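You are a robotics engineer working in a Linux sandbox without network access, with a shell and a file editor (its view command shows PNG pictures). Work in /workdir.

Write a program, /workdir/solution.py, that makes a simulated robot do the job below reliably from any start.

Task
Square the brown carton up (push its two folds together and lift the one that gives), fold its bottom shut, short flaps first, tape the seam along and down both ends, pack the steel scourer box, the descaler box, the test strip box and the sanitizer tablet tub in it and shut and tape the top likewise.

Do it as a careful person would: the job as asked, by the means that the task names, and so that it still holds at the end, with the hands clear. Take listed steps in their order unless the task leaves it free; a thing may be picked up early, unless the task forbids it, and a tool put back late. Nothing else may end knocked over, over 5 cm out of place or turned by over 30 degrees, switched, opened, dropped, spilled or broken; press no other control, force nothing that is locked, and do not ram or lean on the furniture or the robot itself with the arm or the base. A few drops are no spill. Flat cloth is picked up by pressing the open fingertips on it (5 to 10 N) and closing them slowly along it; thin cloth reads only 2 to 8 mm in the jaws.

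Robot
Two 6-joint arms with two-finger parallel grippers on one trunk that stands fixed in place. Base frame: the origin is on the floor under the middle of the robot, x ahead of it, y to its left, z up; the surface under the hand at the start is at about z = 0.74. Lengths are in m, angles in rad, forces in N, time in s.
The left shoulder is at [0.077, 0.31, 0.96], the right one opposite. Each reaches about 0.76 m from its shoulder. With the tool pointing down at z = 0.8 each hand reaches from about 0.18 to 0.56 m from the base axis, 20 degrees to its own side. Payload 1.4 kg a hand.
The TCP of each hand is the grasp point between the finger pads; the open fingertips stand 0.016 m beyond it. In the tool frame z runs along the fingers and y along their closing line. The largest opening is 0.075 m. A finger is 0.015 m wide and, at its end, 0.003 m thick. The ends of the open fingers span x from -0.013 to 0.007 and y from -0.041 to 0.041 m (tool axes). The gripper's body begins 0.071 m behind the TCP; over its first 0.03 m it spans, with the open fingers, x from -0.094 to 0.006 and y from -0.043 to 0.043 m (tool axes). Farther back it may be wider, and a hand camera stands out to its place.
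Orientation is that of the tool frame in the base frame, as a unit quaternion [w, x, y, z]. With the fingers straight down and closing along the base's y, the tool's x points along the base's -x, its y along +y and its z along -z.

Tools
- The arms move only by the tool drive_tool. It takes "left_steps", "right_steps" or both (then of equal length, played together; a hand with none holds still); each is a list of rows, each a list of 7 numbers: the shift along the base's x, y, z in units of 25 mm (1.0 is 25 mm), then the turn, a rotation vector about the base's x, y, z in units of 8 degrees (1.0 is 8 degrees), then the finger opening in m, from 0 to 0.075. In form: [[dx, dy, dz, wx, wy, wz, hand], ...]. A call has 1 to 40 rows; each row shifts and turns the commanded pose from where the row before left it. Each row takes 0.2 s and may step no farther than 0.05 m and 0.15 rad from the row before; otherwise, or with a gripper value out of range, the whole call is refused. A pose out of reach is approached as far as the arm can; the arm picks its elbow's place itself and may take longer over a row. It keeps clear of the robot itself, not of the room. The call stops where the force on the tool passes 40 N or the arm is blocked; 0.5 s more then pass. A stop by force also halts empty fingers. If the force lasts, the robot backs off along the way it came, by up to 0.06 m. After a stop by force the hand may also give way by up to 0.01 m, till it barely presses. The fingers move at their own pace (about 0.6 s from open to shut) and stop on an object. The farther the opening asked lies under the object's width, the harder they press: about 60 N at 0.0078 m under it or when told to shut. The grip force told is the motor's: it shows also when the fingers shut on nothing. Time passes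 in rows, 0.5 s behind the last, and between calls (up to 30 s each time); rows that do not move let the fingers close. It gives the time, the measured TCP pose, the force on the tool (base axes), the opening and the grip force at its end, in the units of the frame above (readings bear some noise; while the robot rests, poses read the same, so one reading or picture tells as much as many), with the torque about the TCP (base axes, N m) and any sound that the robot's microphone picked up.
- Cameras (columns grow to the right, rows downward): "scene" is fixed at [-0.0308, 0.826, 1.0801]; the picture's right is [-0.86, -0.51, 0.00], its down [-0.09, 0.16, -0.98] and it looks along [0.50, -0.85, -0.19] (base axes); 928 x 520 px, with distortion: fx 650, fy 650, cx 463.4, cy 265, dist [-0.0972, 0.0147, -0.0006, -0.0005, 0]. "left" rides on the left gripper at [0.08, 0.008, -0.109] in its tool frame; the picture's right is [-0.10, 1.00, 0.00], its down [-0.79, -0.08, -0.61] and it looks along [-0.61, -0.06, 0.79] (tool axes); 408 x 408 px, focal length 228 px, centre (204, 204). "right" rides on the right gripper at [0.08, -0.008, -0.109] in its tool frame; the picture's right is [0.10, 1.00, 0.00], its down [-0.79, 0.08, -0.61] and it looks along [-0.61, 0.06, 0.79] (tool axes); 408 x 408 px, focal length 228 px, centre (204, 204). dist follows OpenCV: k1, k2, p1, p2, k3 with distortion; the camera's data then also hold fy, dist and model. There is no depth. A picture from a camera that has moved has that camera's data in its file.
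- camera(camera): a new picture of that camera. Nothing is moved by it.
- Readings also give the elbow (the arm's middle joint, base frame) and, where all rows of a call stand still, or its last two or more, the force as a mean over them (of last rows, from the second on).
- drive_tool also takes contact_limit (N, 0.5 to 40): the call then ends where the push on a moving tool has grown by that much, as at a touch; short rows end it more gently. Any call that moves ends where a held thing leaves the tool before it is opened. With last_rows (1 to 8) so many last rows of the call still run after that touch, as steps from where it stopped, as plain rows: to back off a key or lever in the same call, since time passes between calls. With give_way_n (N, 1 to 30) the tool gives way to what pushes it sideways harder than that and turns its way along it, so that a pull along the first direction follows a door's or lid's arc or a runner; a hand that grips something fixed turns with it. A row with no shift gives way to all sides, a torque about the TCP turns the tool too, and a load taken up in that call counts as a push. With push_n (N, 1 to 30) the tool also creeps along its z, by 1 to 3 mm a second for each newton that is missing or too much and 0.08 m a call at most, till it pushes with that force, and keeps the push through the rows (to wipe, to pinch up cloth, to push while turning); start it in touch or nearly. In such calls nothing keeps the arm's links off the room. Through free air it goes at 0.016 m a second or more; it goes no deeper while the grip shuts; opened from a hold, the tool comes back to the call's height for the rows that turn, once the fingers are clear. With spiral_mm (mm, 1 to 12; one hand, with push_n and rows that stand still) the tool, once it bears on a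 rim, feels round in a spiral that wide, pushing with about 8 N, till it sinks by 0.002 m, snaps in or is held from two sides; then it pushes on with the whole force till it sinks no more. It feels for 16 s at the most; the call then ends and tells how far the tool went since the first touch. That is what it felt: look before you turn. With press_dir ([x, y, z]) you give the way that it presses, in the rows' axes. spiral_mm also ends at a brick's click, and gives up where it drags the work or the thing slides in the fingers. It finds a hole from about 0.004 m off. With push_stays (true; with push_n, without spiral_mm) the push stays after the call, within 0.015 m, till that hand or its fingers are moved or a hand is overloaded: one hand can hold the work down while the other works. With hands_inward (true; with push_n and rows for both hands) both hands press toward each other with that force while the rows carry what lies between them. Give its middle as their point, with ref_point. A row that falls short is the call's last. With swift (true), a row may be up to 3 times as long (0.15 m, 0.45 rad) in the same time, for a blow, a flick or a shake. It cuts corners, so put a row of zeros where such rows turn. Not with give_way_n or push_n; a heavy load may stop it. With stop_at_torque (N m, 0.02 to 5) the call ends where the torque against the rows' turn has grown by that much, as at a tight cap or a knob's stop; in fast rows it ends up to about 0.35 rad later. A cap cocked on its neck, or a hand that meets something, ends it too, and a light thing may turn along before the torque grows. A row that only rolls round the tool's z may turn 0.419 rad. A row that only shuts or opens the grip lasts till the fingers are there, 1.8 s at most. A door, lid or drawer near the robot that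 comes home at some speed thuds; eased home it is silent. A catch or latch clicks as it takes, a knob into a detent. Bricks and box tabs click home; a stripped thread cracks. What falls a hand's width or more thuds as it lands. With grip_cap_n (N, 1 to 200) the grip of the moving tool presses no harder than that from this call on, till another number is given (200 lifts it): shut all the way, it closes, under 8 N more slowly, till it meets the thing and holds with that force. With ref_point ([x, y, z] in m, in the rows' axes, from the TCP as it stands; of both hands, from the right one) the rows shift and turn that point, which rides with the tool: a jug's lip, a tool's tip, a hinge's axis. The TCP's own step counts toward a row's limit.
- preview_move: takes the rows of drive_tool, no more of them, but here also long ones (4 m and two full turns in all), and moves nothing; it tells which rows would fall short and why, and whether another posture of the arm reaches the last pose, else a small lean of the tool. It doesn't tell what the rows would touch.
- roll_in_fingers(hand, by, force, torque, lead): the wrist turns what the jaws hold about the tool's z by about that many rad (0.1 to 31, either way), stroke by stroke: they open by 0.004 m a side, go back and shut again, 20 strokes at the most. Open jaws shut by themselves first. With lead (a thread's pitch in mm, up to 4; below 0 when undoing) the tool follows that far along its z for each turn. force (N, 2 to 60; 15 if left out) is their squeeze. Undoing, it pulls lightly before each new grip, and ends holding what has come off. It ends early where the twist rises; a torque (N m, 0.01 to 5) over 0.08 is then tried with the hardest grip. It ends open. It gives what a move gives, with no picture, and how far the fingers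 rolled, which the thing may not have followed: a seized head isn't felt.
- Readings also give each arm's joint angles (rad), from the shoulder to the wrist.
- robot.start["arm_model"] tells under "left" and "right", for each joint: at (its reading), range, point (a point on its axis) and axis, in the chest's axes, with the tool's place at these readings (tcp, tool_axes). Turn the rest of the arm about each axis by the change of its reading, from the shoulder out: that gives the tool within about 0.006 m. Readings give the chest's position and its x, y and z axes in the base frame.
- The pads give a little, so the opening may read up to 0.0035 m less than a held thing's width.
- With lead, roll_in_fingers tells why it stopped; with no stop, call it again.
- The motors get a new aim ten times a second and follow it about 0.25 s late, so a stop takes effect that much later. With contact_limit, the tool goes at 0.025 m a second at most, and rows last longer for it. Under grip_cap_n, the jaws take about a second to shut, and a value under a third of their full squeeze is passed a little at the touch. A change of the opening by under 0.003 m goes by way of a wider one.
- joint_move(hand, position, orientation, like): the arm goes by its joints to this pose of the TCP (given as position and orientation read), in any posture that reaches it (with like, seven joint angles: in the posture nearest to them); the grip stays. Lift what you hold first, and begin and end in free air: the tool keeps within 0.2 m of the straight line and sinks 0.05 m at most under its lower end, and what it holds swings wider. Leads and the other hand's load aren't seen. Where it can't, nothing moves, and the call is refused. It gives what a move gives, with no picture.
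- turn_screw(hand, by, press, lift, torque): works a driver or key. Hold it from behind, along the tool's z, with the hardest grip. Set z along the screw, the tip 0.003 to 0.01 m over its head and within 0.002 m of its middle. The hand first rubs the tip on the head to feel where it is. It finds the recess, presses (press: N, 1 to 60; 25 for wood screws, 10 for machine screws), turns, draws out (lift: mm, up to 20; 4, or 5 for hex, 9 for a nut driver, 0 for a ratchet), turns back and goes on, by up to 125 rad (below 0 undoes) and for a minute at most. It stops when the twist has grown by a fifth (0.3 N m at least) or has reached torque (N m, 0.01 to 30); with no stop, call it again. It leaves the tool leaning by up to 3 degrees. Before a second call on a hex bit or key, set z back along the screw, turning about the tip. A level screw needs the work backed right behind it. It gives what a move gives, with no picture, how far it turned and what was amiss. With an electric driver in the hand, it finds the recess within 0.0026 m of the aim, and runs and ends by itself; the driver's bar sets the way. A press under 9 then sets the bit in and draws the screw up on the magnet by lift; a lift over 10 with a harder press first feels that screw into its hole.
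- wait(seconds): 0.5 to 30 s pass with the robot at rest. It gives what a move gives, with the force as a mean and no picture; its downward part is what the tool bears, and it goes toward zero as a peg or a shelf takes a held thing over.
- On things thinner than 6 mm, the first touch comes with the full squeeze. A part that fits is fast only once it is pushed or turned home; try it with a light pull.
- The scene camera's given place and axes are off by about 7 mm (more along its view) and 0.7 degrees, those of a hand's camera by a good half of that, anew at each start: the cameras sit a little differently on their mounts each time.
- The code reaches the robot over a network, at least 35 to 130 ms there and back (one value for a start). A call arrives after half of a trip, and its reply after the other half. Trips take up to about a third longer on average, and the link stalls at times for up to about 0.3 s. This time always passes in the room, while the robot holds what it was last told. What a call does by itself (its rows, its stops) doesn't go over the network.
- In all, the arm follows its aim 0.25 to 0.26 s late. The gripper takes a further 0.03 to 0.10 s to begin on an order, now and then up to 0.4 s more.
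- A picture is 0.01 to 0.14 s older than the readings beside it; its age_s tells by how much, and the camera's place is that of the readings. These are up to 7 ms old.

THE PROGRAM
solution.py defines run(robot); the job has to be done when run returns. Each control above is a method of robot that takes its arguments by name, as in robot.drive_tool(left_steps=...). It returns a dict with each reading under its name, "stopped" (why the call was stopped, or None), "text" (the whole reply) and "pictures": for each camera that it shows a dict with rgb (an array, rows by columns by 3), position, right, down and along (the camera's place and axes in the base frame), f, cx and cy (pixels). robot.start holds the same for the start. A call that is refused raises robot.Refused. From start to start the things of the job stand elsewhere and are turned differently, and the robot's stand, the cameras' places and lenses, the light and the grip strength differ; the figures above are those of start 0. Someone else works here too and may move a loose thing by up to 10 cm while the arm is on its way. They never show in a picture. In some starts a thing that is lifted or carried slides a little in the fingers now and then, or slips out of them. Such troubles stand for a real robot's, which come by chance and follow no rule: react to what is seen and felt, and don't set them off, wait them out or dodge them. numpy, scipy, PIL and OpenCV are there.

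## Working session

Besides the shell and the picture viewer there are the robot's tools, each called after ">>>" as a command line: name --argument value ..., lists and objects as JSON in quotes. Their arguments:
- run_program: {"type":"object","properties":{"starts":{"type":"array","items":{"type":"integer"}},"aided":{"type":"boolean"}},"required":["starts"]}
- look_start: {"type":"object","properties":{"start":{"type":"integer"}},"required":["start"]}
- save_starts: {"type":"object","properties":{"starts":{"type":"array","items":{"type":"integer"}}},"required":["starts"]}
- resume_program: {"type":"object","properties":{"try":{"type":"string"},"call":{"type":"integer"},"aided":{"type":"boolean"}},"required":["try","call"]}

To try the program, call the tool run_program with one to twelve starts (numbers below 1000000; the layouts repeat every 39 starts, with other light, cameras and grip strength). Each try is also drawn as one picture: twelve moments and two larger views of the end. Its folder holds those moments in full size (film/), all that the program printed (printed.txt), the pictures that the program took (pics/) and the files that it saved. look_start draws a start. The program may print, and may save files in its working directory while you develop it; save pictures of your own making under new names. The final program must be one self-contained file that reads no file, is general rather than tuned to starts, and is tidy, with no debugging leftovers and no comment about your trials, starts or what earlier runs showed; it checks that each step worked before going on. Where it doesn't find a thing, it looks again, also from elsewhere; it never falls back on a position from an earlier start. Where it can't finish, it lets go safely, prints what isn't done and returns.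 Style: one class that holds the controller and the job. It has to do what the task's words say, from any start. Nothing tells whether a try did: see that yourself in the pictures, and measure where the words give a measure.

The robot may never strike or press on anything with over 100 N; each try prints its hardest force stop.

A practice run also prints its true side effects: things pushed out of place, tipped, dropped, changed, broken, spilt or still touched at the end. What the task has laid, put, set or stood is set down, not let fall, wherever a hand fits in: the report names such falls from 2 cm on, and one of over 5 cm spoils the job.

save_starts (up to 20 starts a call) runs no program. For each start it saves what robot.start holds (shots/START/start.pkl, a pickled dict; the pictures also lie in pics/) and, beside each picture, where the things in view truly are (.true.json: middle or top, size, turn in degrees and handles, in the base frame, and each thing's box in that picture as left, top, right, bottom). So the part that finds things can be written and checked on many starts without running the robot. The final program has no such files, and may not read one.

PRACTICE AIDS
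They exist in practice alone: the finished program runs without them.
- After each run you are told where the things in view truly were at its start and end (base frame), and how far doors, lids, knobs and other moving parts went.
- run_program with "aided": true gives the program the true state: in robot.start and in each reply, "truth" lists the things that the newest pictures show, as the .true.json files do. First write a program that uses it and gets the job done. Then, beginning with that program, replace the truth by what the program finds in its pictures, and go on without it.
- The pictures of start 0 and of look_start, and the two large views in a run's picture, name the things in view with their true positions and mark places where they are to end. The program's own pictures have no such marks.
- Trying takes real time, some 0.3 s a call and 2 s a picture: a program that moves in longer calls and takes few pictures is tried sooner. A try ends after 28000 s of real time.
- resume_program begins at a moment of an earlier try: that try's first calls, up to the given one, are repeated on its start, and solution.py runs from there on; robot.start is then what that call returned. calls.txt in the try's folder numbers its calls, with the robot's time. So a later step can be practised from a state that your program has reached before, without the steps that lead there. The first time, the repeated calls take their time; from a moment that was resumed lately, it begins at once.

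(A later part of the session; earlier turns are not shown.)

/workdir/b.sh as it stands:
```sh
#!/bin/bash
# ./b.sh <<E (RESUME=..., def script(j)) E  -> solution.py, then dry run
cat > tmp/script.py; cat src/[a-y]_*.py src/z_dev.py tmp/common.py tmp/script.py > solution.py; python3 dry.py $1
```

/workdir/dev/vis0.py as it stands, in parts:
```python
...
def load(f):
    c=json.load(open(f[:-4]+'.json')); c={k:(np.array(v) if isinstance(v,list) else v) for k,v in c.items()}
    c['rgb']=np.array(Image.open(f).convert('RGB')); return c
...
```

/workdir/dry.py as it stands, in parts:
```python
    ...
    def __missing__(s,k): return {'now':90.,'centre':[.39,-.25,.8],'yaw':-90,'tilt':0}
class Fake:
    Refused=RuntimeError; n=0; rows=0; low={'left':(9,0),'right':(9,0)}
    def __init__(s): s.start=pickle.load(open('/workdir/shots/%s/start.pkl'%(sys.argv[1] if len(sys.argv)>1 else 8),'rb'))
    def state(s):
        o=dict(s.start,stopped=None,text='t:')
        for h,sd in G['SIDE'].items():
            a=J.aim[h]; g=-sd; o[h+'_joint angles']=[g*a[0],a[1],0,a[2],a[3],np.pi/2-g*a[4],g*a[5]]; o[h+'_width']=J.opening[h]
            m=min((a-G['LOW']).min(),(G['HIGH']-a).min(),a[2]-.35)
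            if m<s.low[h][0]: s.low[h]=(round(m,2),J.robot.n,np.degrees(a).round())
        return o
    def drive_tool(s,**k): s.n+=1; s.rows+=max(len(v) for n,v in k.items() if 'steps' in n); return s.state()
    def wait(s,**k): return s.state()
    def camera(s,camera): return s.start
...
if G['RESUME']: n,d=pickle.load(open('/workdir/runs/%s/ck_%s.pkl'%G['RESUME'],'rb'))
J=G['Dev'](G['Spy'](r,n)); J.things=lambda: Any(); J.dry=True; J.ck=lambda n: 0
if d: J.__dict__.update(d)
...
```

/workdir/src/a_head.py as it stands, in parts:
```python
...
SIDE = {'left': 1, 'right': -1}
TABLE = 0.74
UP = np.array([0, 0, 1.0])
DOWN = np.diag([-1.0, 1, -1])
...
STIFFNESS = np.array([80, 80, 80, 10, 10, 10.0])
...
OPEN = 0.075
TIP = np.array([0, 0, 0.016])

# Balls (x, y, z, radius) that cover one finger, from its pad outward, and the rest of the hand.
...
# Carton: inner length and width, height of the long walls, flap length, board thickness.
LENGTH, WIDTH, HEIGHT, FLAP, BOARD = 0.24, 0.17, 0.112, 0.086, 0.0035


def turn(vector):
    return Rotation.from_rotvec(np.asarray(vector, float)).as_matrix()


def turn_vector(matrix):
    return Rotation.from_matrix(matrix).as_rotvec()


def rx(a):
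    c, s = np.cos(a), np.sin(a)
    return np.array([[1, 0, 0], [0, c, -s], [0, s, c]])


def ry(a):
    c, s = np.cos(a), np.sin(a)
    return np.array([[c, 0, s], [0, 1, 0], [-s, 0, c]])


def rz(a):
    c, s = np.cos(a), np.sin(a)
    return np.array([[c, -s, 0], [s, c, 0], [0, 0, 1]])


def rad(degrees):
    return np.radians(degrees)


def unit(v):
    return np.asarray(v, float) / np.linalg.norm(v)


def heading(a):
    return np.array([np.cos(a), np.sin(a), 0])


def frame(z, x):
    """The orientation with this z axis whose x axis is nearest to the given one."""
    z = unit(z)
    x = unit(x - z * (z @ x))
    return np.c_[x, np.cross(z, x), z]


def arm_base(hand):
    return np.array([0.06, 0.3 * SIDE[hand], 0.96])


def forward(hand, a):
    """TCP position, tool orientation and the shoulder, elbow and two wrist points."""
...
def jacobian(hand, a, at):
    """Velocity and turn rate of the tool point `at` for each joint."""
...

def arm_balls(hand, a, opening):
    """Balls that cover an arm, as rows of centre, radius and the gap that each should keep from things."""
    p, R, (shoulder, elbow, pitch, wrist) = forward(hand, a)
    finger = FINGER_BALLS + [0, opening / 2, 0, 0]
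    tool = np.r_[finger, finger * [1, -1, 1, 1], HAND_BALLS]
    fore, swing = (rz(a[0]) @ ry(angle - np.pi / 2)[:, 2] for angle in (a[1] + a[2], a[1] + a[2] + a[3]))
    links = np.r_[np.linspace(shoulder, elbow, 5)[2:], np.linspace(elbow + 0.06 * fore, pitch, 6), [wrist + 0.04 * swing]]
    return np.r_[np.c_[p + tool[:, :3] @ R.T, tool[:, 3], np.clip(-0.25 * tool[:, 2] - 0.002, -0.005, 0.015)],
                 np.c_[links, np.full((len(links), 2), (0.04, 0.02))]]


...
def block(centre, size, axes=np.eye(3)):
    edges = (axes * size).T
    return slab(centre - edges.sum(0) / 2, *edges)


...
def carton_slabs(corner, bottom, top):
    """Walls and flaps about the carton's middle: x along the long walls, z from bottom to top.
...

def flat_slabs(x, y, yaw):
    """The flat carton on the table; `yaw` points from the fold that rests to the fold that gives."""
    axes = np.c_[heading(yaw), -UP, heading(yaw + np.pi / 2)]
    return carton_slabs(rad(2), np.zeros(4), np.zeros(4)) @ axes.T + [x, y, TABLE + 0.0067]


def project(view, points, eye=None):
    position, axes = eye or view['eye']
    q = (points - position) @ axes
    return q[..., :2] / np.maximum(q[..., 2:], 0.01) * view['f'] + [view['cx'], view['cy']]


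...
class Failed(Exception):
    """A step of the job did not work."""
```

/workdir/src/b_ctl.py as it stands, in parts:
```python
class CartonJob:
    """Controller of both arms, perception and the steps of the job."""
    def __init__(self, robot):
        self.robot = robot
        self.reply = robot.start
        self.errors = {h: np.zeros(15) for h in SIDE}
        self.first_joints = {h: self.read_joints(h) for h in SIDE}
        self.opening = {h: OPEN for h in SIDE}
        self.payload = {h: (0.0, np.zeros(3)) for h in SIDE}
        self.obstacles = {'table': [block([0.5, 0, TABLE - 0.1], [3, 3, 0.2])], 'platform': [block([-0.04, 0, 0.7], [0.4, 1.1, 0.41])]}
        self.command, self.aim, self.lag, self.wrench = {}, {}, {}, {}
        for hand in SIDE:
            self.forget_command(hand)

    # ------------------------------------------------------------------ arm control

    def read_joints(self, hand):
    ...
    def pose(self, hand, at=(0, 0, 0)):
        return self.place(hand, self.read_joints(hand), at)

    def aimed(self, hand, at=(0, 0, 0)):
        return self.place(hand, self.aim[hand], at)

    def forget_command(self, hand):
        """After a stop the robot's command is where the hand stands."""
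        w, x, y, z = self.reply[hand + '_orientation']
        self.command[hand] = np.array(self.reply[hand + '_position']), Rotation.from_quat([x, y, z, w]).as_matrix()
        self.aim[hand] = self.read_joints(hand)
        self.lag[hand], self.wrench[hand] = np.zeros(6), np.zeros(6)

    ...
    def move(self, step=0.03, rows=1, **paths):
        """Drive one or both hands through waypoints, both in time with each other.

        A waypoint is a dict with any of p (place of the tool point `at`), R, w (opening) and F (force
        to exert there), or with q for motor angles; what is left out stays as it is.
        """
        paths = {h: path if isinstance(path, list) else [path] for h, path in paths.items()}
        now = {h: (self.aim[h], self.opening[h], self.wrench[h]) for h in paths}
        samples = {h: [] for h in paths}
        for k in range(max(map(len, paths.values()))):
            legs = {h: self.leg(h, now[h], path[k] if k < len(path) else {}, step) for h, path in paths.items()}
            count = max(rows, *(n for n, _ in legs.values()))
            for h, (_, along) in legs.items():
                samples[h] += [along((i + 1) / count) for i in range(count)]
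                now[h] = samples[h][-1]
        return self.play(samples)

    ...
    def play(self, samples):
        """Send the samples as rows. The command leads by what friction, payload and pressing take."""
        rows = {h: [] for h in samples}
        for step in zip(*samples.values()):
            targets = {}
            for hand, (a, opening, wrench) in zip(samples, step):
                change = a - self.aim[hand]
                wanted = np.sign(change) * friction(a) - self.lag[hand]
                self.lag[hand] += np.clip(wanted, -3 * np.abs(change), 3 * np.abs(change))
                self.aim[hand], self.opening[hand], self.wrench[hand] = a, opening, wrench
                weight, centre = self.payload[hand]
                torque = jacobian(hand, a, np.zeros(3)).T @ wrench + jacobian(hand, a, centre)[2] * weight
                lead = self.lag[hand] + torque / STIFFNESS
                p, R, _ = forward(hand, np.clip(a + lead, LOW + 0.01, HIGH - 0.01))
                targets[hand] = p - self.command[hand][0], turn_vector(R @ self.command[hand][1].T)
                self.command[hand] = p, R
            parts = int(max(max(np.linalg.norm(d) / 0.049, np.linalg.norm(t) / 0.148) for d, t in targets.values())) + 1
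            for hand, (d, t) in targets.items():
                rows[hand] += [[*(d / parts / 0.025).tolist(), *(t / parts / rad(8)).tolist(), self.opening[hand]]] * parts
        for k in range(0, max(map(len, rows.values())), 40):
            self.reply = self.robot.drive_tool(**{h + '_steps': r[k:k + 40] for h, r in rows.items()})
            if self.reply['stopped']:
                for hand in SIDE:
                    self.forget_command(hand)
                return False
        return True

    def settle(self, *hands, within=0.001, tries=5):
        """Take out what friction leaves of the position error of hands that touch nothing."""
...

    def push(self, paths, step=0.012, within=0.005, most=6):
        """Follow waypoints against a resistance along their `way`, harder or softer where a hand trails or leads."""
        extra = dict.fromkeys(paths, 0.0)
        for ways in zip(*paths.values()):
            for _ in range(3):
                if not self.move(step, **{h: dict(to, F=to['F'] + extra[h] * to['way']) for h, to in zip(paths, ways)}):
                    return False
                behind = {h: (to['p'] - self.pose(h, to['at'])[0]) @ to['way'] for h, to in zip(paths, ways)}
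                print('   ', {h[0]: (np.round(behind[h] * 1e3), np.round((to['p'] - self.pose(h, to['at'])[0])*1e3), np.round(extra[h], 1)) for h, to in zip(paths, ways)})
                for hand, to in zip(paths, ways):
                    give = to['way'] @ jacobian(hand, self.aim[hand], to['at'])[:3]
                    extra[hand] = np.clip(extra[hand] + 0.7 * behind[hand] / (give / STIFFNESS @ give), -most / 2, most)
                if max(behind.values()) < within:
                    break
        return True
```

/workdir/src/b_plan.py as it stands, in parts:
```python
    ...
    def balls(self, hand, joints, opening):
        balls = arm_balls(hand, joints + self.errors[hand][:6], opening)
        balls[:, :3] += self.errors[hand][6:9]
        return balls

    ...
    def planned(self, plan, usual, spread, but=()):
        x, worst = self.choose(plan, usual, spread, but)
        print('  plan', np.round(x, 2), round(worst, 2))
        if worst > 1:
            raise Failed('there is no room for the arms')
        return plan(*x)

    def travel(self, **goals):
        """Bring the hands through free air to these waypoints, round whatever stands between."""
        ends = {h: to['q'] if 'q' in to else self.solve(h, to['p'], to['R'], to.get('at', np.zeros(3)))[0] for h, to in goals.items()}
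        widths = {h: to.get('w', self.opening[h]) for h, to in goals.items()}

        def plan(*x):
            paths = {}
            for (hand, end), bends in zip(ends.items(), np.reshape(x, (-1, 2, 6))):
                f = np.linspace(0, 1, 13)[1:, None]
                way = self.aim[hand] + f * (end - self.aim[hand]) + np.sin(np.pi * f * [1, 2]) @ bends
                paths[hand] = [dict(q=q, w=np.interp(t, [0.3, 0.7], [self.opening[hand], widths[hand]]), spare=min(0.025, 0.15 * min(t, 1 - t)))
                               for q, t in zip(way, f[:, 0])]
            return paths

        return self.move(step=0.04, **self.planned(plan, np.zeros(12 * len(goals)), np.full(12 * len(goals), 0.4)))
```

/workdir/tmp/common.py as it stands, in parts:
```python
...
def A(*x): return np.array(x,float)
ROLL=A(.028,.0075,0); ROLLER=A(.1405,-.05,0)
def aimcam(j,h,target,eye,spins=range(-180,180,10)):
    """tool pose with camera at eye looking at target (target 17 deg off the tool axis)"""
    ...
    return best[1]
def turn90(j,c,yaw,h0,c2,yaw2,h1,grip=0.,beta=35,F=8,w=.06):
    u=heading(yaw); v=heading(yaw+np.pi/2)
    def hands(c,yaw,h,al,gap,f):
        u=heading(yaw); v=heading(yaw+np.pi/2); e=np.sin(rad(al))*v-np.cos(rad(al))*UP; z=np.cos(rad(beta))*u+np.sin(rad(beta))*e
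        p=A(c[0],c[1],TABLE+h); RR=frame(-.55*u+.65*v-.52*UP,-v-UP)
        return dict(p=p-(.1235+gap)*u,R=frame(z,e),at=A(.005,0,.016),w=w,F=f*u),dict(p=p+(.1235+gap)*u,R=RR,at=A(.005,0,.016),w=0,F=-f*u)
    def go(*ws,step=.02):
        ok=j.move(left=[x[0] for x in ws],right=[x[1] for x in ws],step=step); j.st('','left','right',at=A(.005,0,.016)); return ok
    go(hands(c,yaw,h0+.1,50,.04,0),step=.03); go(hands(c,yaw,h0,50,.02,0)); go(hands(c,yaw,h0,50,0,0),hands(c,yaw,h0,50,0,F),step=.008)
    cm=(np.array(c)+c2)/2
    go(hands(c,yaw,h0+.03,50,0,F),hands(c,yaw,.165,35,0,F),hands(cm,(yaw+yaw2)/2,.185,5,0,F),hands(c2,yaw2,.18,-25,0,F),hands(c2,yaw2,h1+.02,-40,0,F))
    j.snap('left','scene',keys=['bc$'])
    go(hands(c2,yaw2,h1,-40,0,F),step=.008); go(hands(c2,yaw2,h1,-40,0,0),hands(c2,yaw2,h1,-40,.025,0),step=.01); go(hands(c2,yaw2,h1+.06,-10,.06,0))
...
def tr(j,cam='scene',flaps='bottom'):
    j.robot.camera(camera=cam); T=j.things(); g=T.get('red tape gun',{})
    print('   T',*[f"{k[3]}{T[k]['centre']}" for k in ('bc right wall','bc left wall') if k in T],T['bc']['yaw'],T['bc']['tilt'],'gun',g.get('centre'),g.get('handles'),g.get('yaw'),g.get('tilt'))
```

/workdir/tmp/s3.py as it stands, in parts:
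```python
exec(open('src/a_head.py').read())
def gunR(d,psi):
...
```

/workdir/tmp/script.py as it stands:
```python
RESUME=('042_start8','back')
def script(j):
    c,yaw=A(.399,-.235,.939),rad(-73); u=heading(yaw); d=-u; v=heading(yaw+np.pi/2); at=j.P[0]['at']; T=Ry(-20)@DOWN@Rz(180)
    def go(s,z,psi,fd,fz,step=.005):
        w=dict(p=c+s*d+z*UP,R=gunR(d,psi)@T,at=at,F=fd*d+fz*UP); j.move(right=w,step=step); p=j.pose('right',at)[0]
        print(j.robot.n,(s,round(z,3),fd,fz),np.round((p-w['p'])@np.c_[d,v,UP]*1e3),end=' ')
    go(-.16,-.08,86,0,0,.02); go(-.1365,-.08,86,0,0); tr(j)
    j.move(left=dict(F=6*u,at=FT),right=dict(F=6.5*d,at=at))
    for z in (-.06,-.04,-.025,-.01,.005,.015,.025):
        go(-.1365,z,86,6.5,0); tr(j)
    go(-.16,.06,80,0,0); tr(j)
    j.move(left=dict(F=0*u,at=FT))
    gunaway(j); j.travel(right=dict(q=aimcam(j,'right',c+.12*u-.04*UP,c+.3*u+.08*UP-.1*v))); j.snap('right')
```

```bash
cd /workdir && python3 - <<'E'
s=open('src/a_head.py').read()
s=s.replace('''TIP = np.array([0, 0, 0.016])
''','''TIP = np.array([0.005, 0, 0.016])
OUTER_TIP = TIP - [0, OPEN / 2, 0]
''')
s=s.replace('''LENGTH, WIDTH, HEIGHT, FLAP, BOARD = 0.24, 0.17, 0.112, 0.086, 0.0035
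''','''LENGTH, WIDTH, HEIGHT, FLAP, BOARD = 0.24, 0.17, 0.112, 0.086, 0.0035
END, FLANK = LENGTH / 2 + BOARD, WIDTH / 2 + BOARD

# Tape gun, in its own axes: x from the handle to the nose, z up as it lies.
GUN_HEIGHT, GUN_WEIGHT, GUN_MIDDLE, HANDLE_WIDTH = 0.029, 4.5, np.array([0.02, 0, 0]), 0.022
ROLL, ROLLER, ROLLER_RADIUS = np.array([0.028, 0.0075, 0]), np.array([0.1405, -0.05, 0]), 0.013
GUN_BALLS = np.array([(-138, -17, 0, 18), (-105, -17, 0, 18), (-70, -17, 0, 18), (-35, -17, 0, 18), (105, -35, 0, 28),
                      *[(28 + 32 * np.cos(a), 7.5 + 32 * np.sin(a), 0, 29) for a in np.arange(6) * np.pi / 3],
                      (140, -50, 15, 14), (140, -50, -15, 14), (127, -25, 15, 14), (127, -25, -15, 14)]) / 1000
''')
a=s.index('def flat_slabs'); b=s.index('def project')
s=s[:a]+'''def carton_model(x, y, yaw, roll, corner, bottom, top):
    """The carton on the table. `yaw` points along the long walls to the right, `roll` turns it about that line."""
    slabs = carton_slabs(corner, bottom, top) @ (rz(yaw) @ rx(roll)).T
    return slabs + [x, y, TABLE - slabs[..., 2].min()]


def pairs(long, short):
    """Fold angles of the four flaps of one end, from degrees."""
    return rad([long, short, long, short])


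def gun_slabs(p, yaw):
    parts = (((-0.094, -0.017, 0), (0.125, 0.034, 0.022)), (ROLL, (0.11, 0.11, 0.054)), ((0.12, -0.04, 0), (0.07, 0.05, 0.056)))
    return np.array([block(np.array(centre), size) for centre, size in parts]) @ rz(yaw).T + p


def pointing(way, dip, swing=0, roll=0):
    """A tool along this level direction, dipped, swung about the vertical and rolled, all in degrees."""
    way, dip = rz(rad(swing)) @ way, rad(dip)
    return frame(np.cos(dip) * way - np.sin(dip) * UP, -np.sin(dip) * way - np.cos(dip) * UP) @ rz(rad(roll))


def blend(ends, f):
    """Values between the first and the second half of `ends`."""
    first, last = np.reshape(ends, (2, -1))
    return first + f * (last - first)


'''+s[b:]
open('src/a_head.py','w').write(s)

s=open('src/b_ctl.py').read()
s=s.replace('''        self.payload = {h: (0.0, np.zeros(3)) for h in SIDE}
''','''        self.payload = {h: (0.0, np.zeros(3)) for h in SIDE}
        self.held = {h: np.zeros((0, 4)) for h in SIDE}
''')
s=s.replace('''                lead = self.lag[hand] + torque / STIFFNESS
                p, R, _ = forward''','''                lead = self.lag[hand] + torque / STIFFNESS
                lead /= max(1, np.linalg.norm(forward(hand, a + lead)[0] - forward(hand, a)[0]) / 0.085)
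                p, R, _ = forward''')
s=s.replace('''                    self.forget_command(hand)
                return False
        return True
''','''                    self.forget_command(hand)
                raise Failed(f"a move was stopped ({self.reply['stopped']})")
''').replace("        return self.play(samples)","        self.play(samples)")
a=s.index('    def push(')
s=s[:a]+'''    def follow(self, paths, first=0, last=None, step=0.015):
        self.move(step, **{hand: path[first:last] for hand, path in paths.items()})

    def push(self, paths, first=0, last=None, within=0.005, most=6):
        """Follow waypoints against a resistance along their `way`, harder or softer where a hand trails or leads."""
        extra = dict.fromkeys(paths, 0.0)
        for ways in list(zip(*paths.values()))[first:last]:
            for _ in range(3):
                self.move(0.012, **{h: dict(to, F=to['F'] + extra[h] * to['way']) for h, to in zip(paths, ways)})
                behind = {h: (to['p'] - self.pose(h, to['at'])[0]) @ to['way'] for h, to in zip(paths, ways)}
                for hand, to in zip(paths, ways):
                    give = to['way'] @ jacobian(hand, self.aim[hand], to['at'])[:3]
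                    extra[hand] = np.clip(extra[hand] + 0.7 * behind[hand] / (give / STIFFNESS @ give), -most / 2, most)
                if max(behind.values()) < within:
                    break
        return max(behind.values())
'''
open('src/b_ctl.py','w').write(s)

s=open('src/b_plan.py').read()
s=s.replace('''        balls = arm_balls(hand, joints + self.errors[hand][:6], opening)''','''        balls = arm_balls(hand, joints + self.errors[hand][:6], opening, self.held[hand])''')
s=s.replace("        print('  plan', np.round(x, 2), round(worst, 2))\n","")
s=s.replace("return self.move(step=0.04,","self.move(step=0.04,")
open('src/b_plan.py','w').write(s)
s=open('src/a_head.py').read()
s=s.replace("def arm_balls(hand, a, opening):","def arm_balls(hand, a, opening, held):").replace('''0.015)],
''','''0.015)],
                 np.c_[p + held[:, :3] @ R.T, held[:, 3], np.full(len(held), -0.012)],
''')
open('src/a_head.py','w').write(s)
E
cat > src/d_fold.py <<'E'

    # ------------------------------------------------------------------ the carton

    def model(self, **changes):
        return carton_model(**{**self.carton, **changes})

    def note_carton(self, **changes):
        """Keep the carton's state, and a block round it for the arms to keep clear of."""
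        self.carton.update(changes)
        axes = rz(self.carton['yaw'])
        corners = self.model().reshape(-1, 3) @ axes
        self.obstacles['carton'] = [block(axes @ (corners.max(0) + corners.min(0)) / 2, np.ptp(corners, axis=0), axes)]

    def carton_axes(self):
        """The middle of the walls, the direction along the long walls to the right, and the one away from the robot."""
        return self.model()[::3].mean((0, 1)), heading(self.carton['yaw']), heading(self.carton['yaw'] + np.pi / 2)

    def outward(self, hand, point):
        return unit((point - arm_base(hand)) * [1, 1, 0])

    def square_up(self):
        """Push the folds together, lift the one that gives and bend it well past square, since the card springs back."""
        flat, u, v = self.carton_axes()
        first = np.array([*flat[:2], self.carton['yaw']])
        last = self.free_spot(0.14, 0.145, first, (0.03, 0.06, 0.3))
        #        angle, share of the shift, push along the rising wall
        stages = ((2, 0, 7), (2, 0, 17), (7, 0, 17), (12, 0, 16), (22, 0, 13), (35, 0, 9), (50, 0, 7), (60, 0, 7), (65, 0.5, 7), (70, 1, 7),
                  (80, 1, 6), (92, 1, 6), (103, 1, 7), (113, 1, 7), (123, 1, 7), (131, 1, 7), (120, 1, 2), (107, 1, 2), (95, 1, 2))

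        def plan(along, *lean):
            left, right = [], []
            for angle, share, push in stages:
                x, y, yaw = first + share * (last - first)
                u, v, t = heading(yaw), heading(yaw + np.pi / 2), rad(angle)
                fold = np.array([x, y, TABLE]) + along * v - (0.205 - 0.085 * share) * u
                wall, way = np.cos(t) * u + np.sin(t) * UP, np.cos(t) * UP - np.sin(t) * u
                force = (0.6 + 1.5 * min(angle / 60, 1)) * (1 if push > 2 else 0.25) * way - push * wall
                middle = fold + (LENGTH * u + WIDTH * wall) / 2 - along * v
                there = self.model(x=middle[0], y=middle[1], yaw=yaw, corner=t)
                swing, tilt = blend(lean[6:], min(angle / 90, 1))
                R = rz(yaw + np.pi / 2 + rad(swing)) @ ry(-rad(tilt)) @ rx(rad(20)) @ DOWN
                right.append(dict(p=fold + (LENGTH - 0.013) * u + WIDTH * wall + 0.004 * UP, R=R, w=OPEN, at=OUTER_TIP, F=force))
                gone = len(right) > 12
                left.append(dict(p=fold + (0.07 * UP - 0.2 * u if gone else (0.012 * share - 0.002) * UP - 0.003 * u), w=0, at=TIP, avoid=there,
                                 R=pointing(u, *blend(lean[:6], share)), F=(-0.9 * (force @ u) * u - 3 * (1 - share) * UP) * (not gone)))
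            return dict(left=left, right=right)

        paths = self.planned(plan, [0, 55, 20, 0, 50, 20, 0, 0, 5, 0, 5], [0.015, 10, 25, 40, 10, 25, 40, 8, 12, 8, 12], but=['carton', *ITEMS])
        left, right = paths['left'][0], paths['right'][0]
        rest = np.zeros(3)
        outside = (right['p'] + 0.028 * u) * [1, 1, 0] + TABLE * UP
        self.travel(left=dict(left, p=left['p'] - 0.004 * u + 0.05 * UP, F=rest), right=dict(right, p=outside + 0.045 * UP, F=rest))
        self.move(0.005, left=dict(p=left['p'] - 0.004 * u - 0.004 * UP, at=TIP), right=dict(p=outside - 0.006 * UP, at=OUTER_TIP))
        lift = self.pose('right', OUTER_TIP)[0][2] - TABLE + 0.0115
        self.move(0.005, left=dict(F=-3 * UP, at=TIP), right=dict(p=outside - 0.012 * u + lift * UP, at=OUTER_TIP))
        self.settle('right', within=0.0007)
        self.move(0.004, right=dict(p=outside - 0.032 * u + lift * UP, at=OUTER_TIP))
        self.move(right=dict(F=-7 * u, at=OUTER_TIP))
        for hand, to in (('left', left), ('right', right)):
            found = (self.pose(hand, to['at'])[0] - to['p']) * [1, 1, hand == 'right']
            for point in paths[hand]:
                point['p'] = point['p'] + found
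        self.follow(paths, 1, 3, step=0.005)
        self.follow(paths, 3, 16, step=0.01)
        self.reply = self.robot.wait(seconds=8)
        self.follow(paths, 16)
        self.move(0.008, right=dict(p=paths['right'][-1]['p'] + 0.015 * heading(last[2]) + 0.035 * UP, F=rest, at=OUTER_TIP))
        self.note_carton(x=last[0], y=last[1], yaw=last[2], corner=np.pi / 2)

    def roll_over(self):
        """Squeeze the end walls, lift the carton and turn its near side up: two left fingertips turn it, a right one is its bearing."""
        middle, u, v = self.carton_axes()
        roll = self.carton['roll']
        first = np.array([*middle[:2], self.carton['yaw']])
        last = self.free_spot(0.16, 0.16, WORK_SPOT, (0.05, 0.06, 0.25))
        low, high = middle[2], TABLE + 0.185
        down = self.model(roll=roll - np.pi / 2)[::3].mean((0, 1))[2]
        #        height, share of the way, turn, gap, squeeze
        stages = ((low + 0.06, 0, 0, 0.04, 0), (low, 0, 0, 0.02, 0), (low, 0, 0, 0, 0), (low, 0, 0, 0, 8), (low + 0.03, 0, 0, 0, 8),
                  (high - 0.015, 0.1, 15, 0, 8), (high, 0.5, 45, 0, 8), (high - 0.005, 1, 75, 0, 8), (down + 0.02, 1, 90, 0, 8),
                  (down, 1, 90, 0, 8), (down, 1, 90, 0, 0), (down, 1, 90, 0.025, 0), (down + 0.04, 1, 75, 0.05, 0))

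        def plan(cone, start, *bearing):
            left, right = [], []
            for height, share, turned, gap, squeeze in stages:
                x, y, yaw = first + share * (last - first)
                u, v, p = heading(yaw), heading(yaw + np.pi / 2), np.array([x, y, height])
                lean = np.sin(rad(start - turned)) * v - np.cos(rad(start - turned)) * UP
                there = self.model(x=x, y=y, yaw=yaw, roll=roll - rad(turned))
                there += (height - there[::3].mean((0, 1))[2]) * UP * (squeeze > 0)
                left.append(dict(p=p - (END + gap) * u, R=frame(np.cos(rad(cone)) * u + np.sin(rad(cone)) * lean, lean), w=0.06, at=TIP,
                                 F=squeeze * u, avoid=there))
                right.append(dict(p=p + (END + gap) * u, R=pointing(-u, *blend(bearing, turned / 90)), w=0, at=TIP, F=-squeeze * u, avoid=there))
            return dict(left=left, right=right)

        paths = self.planned(plan, [35, 50] + [35, -45, 0] * 2, [8, 25] + [15, 15, 30] * 2, but=['carton'])
        self.travel(**{h: path[0] for h, path in paths.items()})
        self.follow(paths, 1, 2)
        self.follow(paths, 2, 4, step=0.008)
        self.follow(paths, 4, 9, step=0.02)
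        self.follow(paths, 9, 12, step=0.008)
        self.follow(paths, 12)
        self.note_carton(x=last[0], y=last[1], yaw=last[2], roll=roll - np.pi / 2)

    def upper_end(self):
        return 'top' if np.cos(self.carton['roll']) > 0 else 'bottom'

    def fold_short_flaps(self, furthest):
        """One hand each bends the short flaps in, well past level, so that they stay about level."""
        middle, u, v = self.carton_axes()
        end = self.upper_end()
        #        angle, gap, push
        stages = ((0, 0.03, 0), (0, 0, 0), (20, 0, 2.5), (45, 0, 5), (75, 0, 4.5), (105, 0, 4.5), (furthest - 20, 0, 4), (furthest, 0, 4),
                  (120, 0, 2), (90, 0, 0), (75, 0.03, 0), (70, 0.1, 0))
        models = [self.model(**{end: pairs(0, angle + 3)}) for angle, _, _ in stages]

        def plan(*lean):
            paths = {}
            for hand, ends in zip(SIDE, np.reshape(lean, (2, 6))):
                inward, paths[hand] = SIDE[hand] * u, []
                for (angle, gap, push), there in zip(stages, models):
                    flap, face = np.cos(rad(angle)) * UP + np.sin(rad(angle)) * inward, np.sin(rad(angle)) * UP - np.cos(rad(angle)) * inward
                    p = middle + (HEIGHT / 2 - 0.004) * UP - (END - BOARD / 2) * inward + 0.052 * flap + (BOARD / 2 + gap) * face
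                    paths[hand].append(dict(p=p, R=pointing(inward, *blend(ends, angle / furthest)), w=0, at=TIP, F=-push * face, avoid=there))
            return paths

        paths = self.planned(plan, [35, 0, 0, 75, 0, 0] * 2, [25, 40, 60, 20, 40, 60] * 2, but=['carton'])
        self.travel(**{h: path[0] for h, path in paths.items()})
        self.follow(paths, 1, 8)
        self.reply = self.robot.wait(seconds=5)
        self.follow(paths, 8)
        self.note_carton(**{end: pairs(0, 90)})

    def fold_long_flaps(self):
        """The left hand bends the far flap in, the right hand the near one, just opposite each other."""
        middle, u, v = self.carton_axes()
        end = self.upper_end()
        #        angle, gap, push
        stages = ((0, 0.025, 0), (0, 0, 0), (10, 0, 5), *((angle, 0, 5.5) for angle in (20, 30, 40, 50, 62, 75, 89)), (70, 0, 2), (53, 0, 0), (50, 0.035, 0))
        models = [self.model(**{end: pairs(angle + 3, 90)}) for angle, _, _ in stages]

        def plan(along, *lean):
            paths = {}
            for hand, ends in zip(SIDE, np.reshape(lean, (2, 6))):
                inward, paths[hand] = -SIDE[hand] * v, []
                for (angle, gap, push), there in zip(stages, models):
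                    flap, face = np.cos(rad(angle)) * UP + np.sin(rad(angle)) * inward, np.sin(rad(angle)) * UP - np.cos(rad(angle)) * inward
                    p = middle + HEIGHT / 2 * UP + along * u - (FLANK - BOARD / 2) * inward + 0.06 * flap + (BOARD / 2 + gap) * face
                    paths[hand].append(dict(p=p, R=pointing(SIDE[hand] * u, *blend(ends, angle / 90)), w=0, at=TIP, way=-face, avoid=there,
                                            F=-push * (face + 0.2 * min(1, (90 - angle) / 25) * flap)))
            return paths

        paths = self.planned(plan, [-0.02, 45, -50, 0, 50, -20, 0, 45, -60, 0, 50, -30, 0], [0.02] + [25, 40, 60, 20, 40, 60] * 2, but=['carton'])
        self.travel(**{h: path[0] for h, path in paths.items()})
        self.follow(paths, 1, 2)
        self.settle(*SIDE, within=0.003, tries=2)
        self.push(paths, 2, 10)
        self.reply = self.robot.wait(seconds=5)
        self.follow(paths, 10)
        self.note_carton(**{end: pairs(50, 90)})

    def turn_round(self):
        """Turn the shut carton by half a turn on the table: two fingertips push it round at opposite corners."""
        left_to_turn = np.pi
        while left_to_turn > rad(6):
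            middle, _, _ = self.carton_axes()
            yaw, height = self.carton['yaw'], self.obstacles['carton'][0][:, 2].max() - 0.022
            #           place of the fingertip on the carton, direction of its push
            contacts = [(rz(k * np.pi) @ place, rz(k * np.pi) @ way) for k in (0, 1)
                        for place, way in (([0.085, -FLANK, 0], [0, 1, 0]), ([END, 0.052, 0], [-1, 0, 0]))]
            bearings = [(yaw + np.arctan2(place[1], place[0]) - rad(10)) % (2 * np.pi) for place, _ in contacts]
            place, way = contacts[np.argmin(bearings)]
            stroke = min(left_to_turn, rad(125) - min(bearings))
            shares = (0, 0, 0, 0.17, 0.33, 0.5, 0.67, 0.83, 1, 1, 1)
            offsets = ((0.02, 0.05), (0.02, 0), *[(0, 0)] * 7, (0.015, 0), (0.02, 0.05))
            models = [self.model(yaw=yaw + share * stroke) for share in shares]

            def plan(*lean):
                paths = {}
                for hand, ends in zip(SIDE, np.reshape(lean, (2, 6))):
                    paths[hand] = []
                    for share, (gap, lift), there in zip(shares, offsets, models):
                        axes = SIDE[hand] * rz(yaw + share * stroke)
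                        p = np.r_[middle[:2], height + lift] + axes @ (place - gap * way)
                        paths[hand].append(dict(p=p, R=pointing(self.outward(hand, p), *blend(ends, share)), w=0, at=TIP,
                                                F=0.7 * (gap == 0) * axes @ way, avoid=there))
                return paths

            paths = self.planned(plan, [60, 0, 0] * 4, [20, 40, 50] * 4, but=['carton'])
            self.travel(**{h: path[0] for h, path in paths.items()})
            self.follow(paths, 1)
            self.note_carton(yaw=yaw + stroke)
            self.find_carton()
            left_to_turn -= self.carton['yaw'] - yaw
        self.note_carton(yaw=self.carton['yaw'] - np.pi)
E
cat > src/e_tape.py <<'E'

    # ------------------------------------------------------------------ the tape gun

    def park(self, *hands):
        self.travel(**{hand: dict(q=rad([25 * SIDE[hand], 0, 78, 72, 0, 0])) for hand in hands})

    def note_gun(self, p, yaw):
        self.gun = p, yaw
        self.obstacles['gun'] = gun_slabs(p, yaw)

    def over_gun(self, grasp, p, yaw, back):
        point, R = grasp
        return dict(p=p + rz(yaw) @ (point - back * R[:, 2]), R=rz(yaw) @ R)

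    def take_gun(self, grasp):
        self.find_gun()
        self.travel(right=dict(self.over_gun(grasp, *self.gun, 0.07), w=0.06))
        self.move(0.015, right=self.over_gun(grasp, *self.gun, 0))
        self.settle('right', within=0.0015, tries=3)
        self.move(rows=3, right=dict(w=0))
        if abs(self.reply['right_width'] - HANDLE_WIDTH) > 0.004:
            raise Failed("the tape gun's handle is not in the fingers")
        point, R = self.grasp = grasp
        self.payload['right'] = GUN_WEIGHT, R.T @ (GUN_MIDDLE - point)
        self.held['right'] = np.c_[(GUN_BALLS[:, :3] - point) @ R, GUN_BALLS[:, 3]]
        del self.obstacles['gun']
        self.move(0.01, right=dict(p=self.aimed('right')[0] + 0.05 * UP))

    def put_gun(self, p, yaw):
        down = self.over_gun(self.grasp, p, yaw, 0)
        self.travel(right=dict(down, p=down['p'] + 0.05 * UP))
        self.move(0.008, right=dict(down, p=down['p'] - 0.002 * UP))
        self.payload['right'], self.held['right'] = (0.0, np.zeros(3)), np.zeros((0, 4))
        self.move(rows=3, right={})
        self.move(rows=3, right=dict(w=0.06))
        self.note_gun(p, yaw)
        self.move(0.02, right=self.over_gun(self.grasp, p, yaw, 0.08))

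    def seam(self):
        """The middle of the shut flaps' upper face, and the direction along the seam to the left."""
        middle, u, _ = self.carton_axes()
        return middle + (HEIGHT + BOARD) / 2 * UP, -u

    def rolling(self, along, height, push=(0, 0), steep=82):
        """The waypoint that has the gun's roller there, measured from the seam's middle, pushing along the seam and down."""
        top, way = self.seam()
        point, R = self.grasp
        c, s = np.cos(rad(steep)), np.sin(rad(steep))
        gun = np.c_[-c * way - s * UP, c * UP - s * way, np.cross(UP, way)]
        return dict(p=top + along * way + height * UP, R=gun @ R, at=R.T @ (ROLLER - point), F=push[0] * way - push[1] * UP)

    def hold_flaps(self):
        """Two left fingertips press the long flaps shut near their left end."""
        top, way = self.seam()
        end = self.upper_end()
        #        height, push, flap angle, opening
        stages = ((0.075, 0, 53, 0.066), (0.043, 0, 56, 0.066), (0.026, 6, 69, 0.05), (0.012, 8, 81, 0.042), (-0.001, 9, 91, 0.04))
        models = [self.model(**{end: pairs(angle, 90)}) for _, _, angle, _ in stages]

        def plan(dip, swing):
            return dict(left=[dict(p=top + 0.09 * way + height * UP, R=pointing(-way, dip, swing), w=opening, at=TIP, F=-push * UP, way=-UP, avoid=there)
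                              for (height, push, _, opening), there in zip(stages, models)])

        paths = self.planned(plan, [45, 0], [4, 5], but=['carton'])
        self.travel(left=paths['left'][0])
        self.follow(paths, 1, 2)
        if self.push(paths, 2, within=0.004) > 0.01:
            raise Failed('the long flaps do not go down')
        self.note_carton(**{end: pairs(90, 90)})

    def back_carton(self):
        """One left fingertip on the top and one on the left wall keep the carton from sliding and from rearing."""
        top, way = self.seam()
        there = self.model()
        wall_tip = TIP + [0, OPEN / 2, 0]

        def plan(swing, tilt):
            R = turn(rad(tilt) * way) @ pointing(-way, 73, swing, -90)
            corner = top + END * way - OPEN * abs(R[2, 1]) * UP
            return dict(left=[dict(p=corner + gap * way + lift * UP, R=R, w=OPEN, at=wall_tip, avoid=there)
                              for gap, lift in ((0.015, 0.055), (0.015, 0.004), (0, 0))])

        paths = self.planned(plan, [0, 0], [5, 15], but=['carton'])
        self.travel(left=paths['left'][0])
        self.follow(paths, 1, step=0.008)
        self.move(left=dict(F=-5 * UP, at=TIP - [0, OPEN / 2, 0]))

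    def lift_left(self):
        self.move(left=dict(F=np.zeros(3)))
        self.move(0.02, left=dict(p=self.aimed('left')[0] + 0.02 * self.seam()[1] + 0.05 * UP))

    def tape_seam(self):
        """Roll tape from the right end of the seam to beyond its middle, and tear it off."""
        r = ROLLER_RADIUS
        self.travel(right=self.rolling(-0.115, 0.05))
        self.move(0.008, right=[self.rolling(-0.115, r), self.rolling(-0.115, r, (0, 7.5))])
        for along in (-0.08, -0.035, 0.015):
            self.move(0.006, right=self.rolling(along, r, (0.5, 7.5)))
        self.move(0.01, right=[self.rolling(0.015, r), self.rolling(0.01, 0.04)])
        self.move(0.02, right=self.rolling(-0.08, 0.07))

    def tape_end(self):
        """Roll tape up the right wall, round its edge and on to the seam, and tear it off."""
        r, way = ROLLER_RADIUS, self.seam()[1]
        self.travel(right=self.rolling(-END - r - 0.03, -0.065))
        self.move(0.008, right=self.rolling(-END - r, -0.065))
        #        along the seam, height, push along the seam and down
        stages = ((-END - r, -0.065, 7, 0), (-END - r, -0.035, 7, 0), (-END - r, -0.001, 7, 0), (-END - r + 0.004, 0.011, 3, 0),
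                  (-END + 0.004, r, 0.5, 1), (-END + 0.008, r, 0.5, 7.5), (-END + 0.05, r, 0.5, 7.5), (-END + 0.05, r, 0, 0))
        for along, height, *push in stages:
            self.move(0.006, right=self.rolling(along, height, push), left=dict(F=-0.9 * push[0] * way - 5 * UP, at=TIP))
        self.move(0.015, right=[self.rolling(-END + 0.04, 0.05), self.rolling(-END - 0.04, 0.07)])
E
cat >> src/a_head.py <<'E'
E
python3 - <<'E'
s=open('/workdir/src/a_head.py').read()
s=s.replace('''def project(view''','''# How the right hand holds the gun: the point on the handle and the tool's orientation, in the gun's axes.
TO_CARRY = np.array([-0.07, -0.017, -0.005]), ry(rad(-25)) @ DOWN
TO_TAPE = np.array([-0.052, -0.017, -0.005]), ry(rad(-20)) @ DOWN @ rz(np.pi)


def project(view''')
s=s.replace('''# Tape gun, in''','''WORK_SPOT = np.array([0.39, -0.2, -1.3])

# Things to pack, by their size.
ITEMS = {'steel scourer box': (0.095, 0.055, 0.045), 'descaler box': (0.09, 0.05, 0.036), 'test strip box': (0.075, 0.04, 0.026),
         'sanitizer tablet tub': (0.05, 0.05, 0.045)}

# Tape gun, in''')
open('/workdir/src/a_head.py','w').write(s)
E
cat > src/z_dev.py <<'E'

import pickle, os, sys, traceback, time
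np.set_printoptions(precision=4, suppress=True, linewidth=200)
class Spy:
    def __init__(s, r, n): s.r = r; s.n = n; s.start = r.start; s.Refused = r.Refused; s.last = []
    def __getattr__(s, k):
        def f(**kw):
            o = getattr(s.r, k)(**kw); s.n += 1
            if k == 'camera': s.last.append(o)
            else:
                s.last = []
                extra = [l for l in o['text'].split('\n') if not l.startswith(('left_', 'right_', 't:', 'chest', 'stops so far', 'stopped in', 'left joints', 'right joints'))]
                if extra or o['stopped']: print('  >>', s.n, o['stopped'] or '', *extra)
            return o
        return f
class Dev(CartonJob):
    dry = False
    def ck(s, name):
        d = {k: v for k, v in s.__dict__.items() if k not in ('robot',)}
        pickle.dump((s.robot.n, d), open(f'ck_{name}.pkl', 'wb')); print('CK', name, s.robot.n)
    def snap(s, *cams, keys=()):
        for c in cams: s.robot.camera(camera=c)
        print('  pic', s.robot.n, end=' ')
        T = s.things()
        print(*[f"{n}" + (str(t.get('centre')) if 'now' not in t else '') + ''.join(f' {t[k]}' for k in ('now', 'yaw', 'tilt') if k in t) + ';' for n, t in sorted(T.items()) if any(k in n + '$' for k in keys)])
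        return T
    def things(s): return {t['name'].replace('brown carton', 'bc'): t for o in s.robot.last for t in o.get('truth', [])}
    def st(s, tag, *hands, at=(0, 0, 0)):
        for h in hands:
            p, R = s.pose(h, at); p1, R1 = s.aimed(h, at)
            print(tag, h[0], s.robot.n, np.round(p, 3), 'e', np.round((p - p1) * 1e3).astype(int), np.round(np.degrees(turn_vector(R @ R1.T)), 1), 'F', s.reply[h + '_wrist_force'], 'w', s.reply[h + '_width'])
    def choose(s, plan, usual, *a, **k):
        t = time.time(); x, worst = CartonJob.choose(s, plan, usual, *a, **k); name = plan.__qualname__.split('.')[1]
        if name != 'travel' or worst > .8: print('  plan', name, *(['%.3g' % v for v in x] if name != 'travel' else []), '| %.2f %.1fs' % (worst, time.time() - t))
        return x, worst
class Aided(Dev):
    def find_carton(s):
        if s.dry: return
        T = s.snap('scene'); c = s.carton
        for a, b in (('bc left wall', 'bc right wall'), ('bc', 'bc back wall')):
            if a in T and b in T: p = (np.array(T[a]['centre']) + T[b]['centre']) / 2
        yaw = rad(T['bc']['yaw']); yaw += np.pi * np.round((c['yaw'] - yaw) / np.pi)
        print('  carton', p, round(np.degrees(yaw)), 'expected', np.round([c['x'], c['y']], 3), round(np.degrees(c['yaw'])), {n[3:].replace(' flap', ''): t['now'] for n, t in T.items() if t.get('now', 0) > 3})
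        s.note_carton(x=p[0], y=p[1], yaw=yaw)
    def find_gun(s):
        if s.dry: return
        T = s.snap('scene', 'right')
        if 'red tape gun' in T: t = T['red tape gun']; print('  gun', t['centre'], t['yaw'], 'expected', s.gun); s.note_gun(np.array(t['centre']), rad(t['yaw']))
    def free_spot(s, a, b, usual, spread): return np.array(usual, float)
def Rx(d): return rx(rad(d))
def Ry(d): return ry(rad(d))
def Rz(d): return rz(rad(d))
def run(robot):
    n = 0; d = None
    if RESUME: n, d = pickle.load(open('/workdir/runs/%s/ck_%s.pkl' % RESUME, 'rb'))
    j = JOB(Spy(robot, n))
    if d: j.__dict__.update(d); j.reply = robot.start if 'left_position' in robot.start else j.reply
    try: script(j)
    except Exception: print(traceback.format_exc()[-400:])
JOB = Aided
E
cp tmp/common.py tmp/common_old.py; python3 - <<'E'
s=open('/workdir/tmp/common.py').read()
s=s[:s.index('def turn90')].replace("ROLL=A(.028,.0075,0); ROLLER=A(.1405,-.05,0)\n","")+s[s.index('def tr('):]
open('/workdir/tmp/common.py','w').write(s)
E
sed -i "s/J=G\['Dev'\]/J=G['JOB']/" dry.py
./b.sh <<'E'
RESUME=('037_start8','longs')
def script(j):
    j.carton=dict(x=.399,y=-.235,yaw=rad(-73),roll=-np.pi,corner=np.pi/2,bottom=pairs(50,90),top=pairs(0,0)); j.note_carton()
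    j.note_gun(A(.378,-.575,.769),rad(40)); spot=j.gun
    j.find_carton(); j.hold_flaps(); j.st('held','left',at=TIP); j.find_carton(); j.take_gun(TO_TAPE); j.tape_seam(); j.lift_left(); j.find_carton(); j.ck('tack')
    j.back_carton(); j.st('back','left',at=TIP); j.tape_end(); j.lift_left(); j.find_carton(); j.put_gun(*spot)
    c,u,v=j.carton_axes(); j.travel(right=dict(q=aimcam(j,'right',c+.1*u+.03*UP,c+.27*u+.15*UP-.1*v))); j.snap('right'); j.ck('half')
    j.turn_round(); j.ck('turned')
E
```

```text
  plan hold_flaps 45 0 | 0.00 0.0s
DRY FAIL Failed("the tape gun's handle is not in the fingers") [(990, 'script'), (821, 'take_gun')]
    j.find_carton(); j.hold_flaps(); j.st('held','left',at=TIP); j.find_carton(); j.take_gun(TO_TAPE); j.tape_seam(); j.lift_left(); j.find_carton(); j.ck('tack
```

```bash
cd /workdir && python3 - <<'E'
s=open('dry.py').read()
s=s.replace("o[h+'_width']=J.opening[h]\n","""o[h+'_width']=J.opening[h] or gripped()
""").replace("class Fake:","""def gripped():
    f=sys._getframe()
    while f:
        if f.f_code.co_name=='take_gun': return .022
        if 'size' in f.f_locals and 'item' in f.f_code.co_name: return f.f_locals['size'][1]
        f=f.f_back
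    return 0.
class Fake:""")
open('dry.py','w').write(s)
E
python3 dry.py
```

```text
  plan hold_flaps 45 0 | 0.00 0.0s
  plan back_carton 1.84 -19.6 | 0.03 0.0s
  plan turn_round 45.9 -25.4 -47.1 53.2 -11.6 -39.7 47.1 37 -13 45.4 22 47.5 | 0.28 4.0s
  plan turn_round 32.5 -15.9 -63.4 54.8 -52.1 10.8 48.6 9.8 21.8 52.4 14 57.1 | 1.53 14.1s
DRY FAIL Failed('there is no room for the arms') [(993, 'script'), (793, 'turn_round'), (510, 'planned')]
    j.turn_round(); j.ck('turned')
```

```bash
cd /workdir && python3 - <<'E'
s=open('src/d_fold.py').read()
s=s.replace("""            bearings = [(yaw + np.arctan2(place[1], place[0]) - rad(10)) % (2 * np.pi) for place, _ in contacts]
            place, way = contacts[np.argmin(bearings)]
            stroke = min(left_to_turn, rad(125) - min(bearings))
""","""            facing = [(yaw + np.arctan2(-way[1], -way[0])) % (2 * np.pi) for _, way in contacts]
            place, way = contacts[np.argmin(facing)]
            stroke = min(left_to_turn, rad(127) - min(facing))
""")
open('src/d_fold.py','w').write(s)
E
cat > r.sh <<'E'
#!/bin/bash
# rebuild with the last script
cp tmp/script.py tmp/script0.py; ./b.sh $1 < tmp/script0.py
E
chmod +x r.sh; ./r.sh
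```

```text
  plan hold_flaps 45 0 | 0.00 0.0s
  plan back_carton 1.84 -19.6 | 0.03 0.0s
  plan turn_round 45.4 -29 -61.5 48.4 -22.6 34.8 52.6 -4.99 45.4 62.9 19.6 55.4 | 0.17 11.7s
  plan turn_round 49.9 -12.8 -50.5 49 -18.8 -14.6 53.5 3.22 43.5 60.4 11.5 55 | 0.24 1.4s
dry ok 45 calls 107 s {'left': (np.float64(0.19), 112, array([-55.,  49.,  31.,  77.,  14., -68.])), 'right': (np.float64(0.09), 133, array([-53.,  25., 111.,  83.,  53., 107.]))}
```

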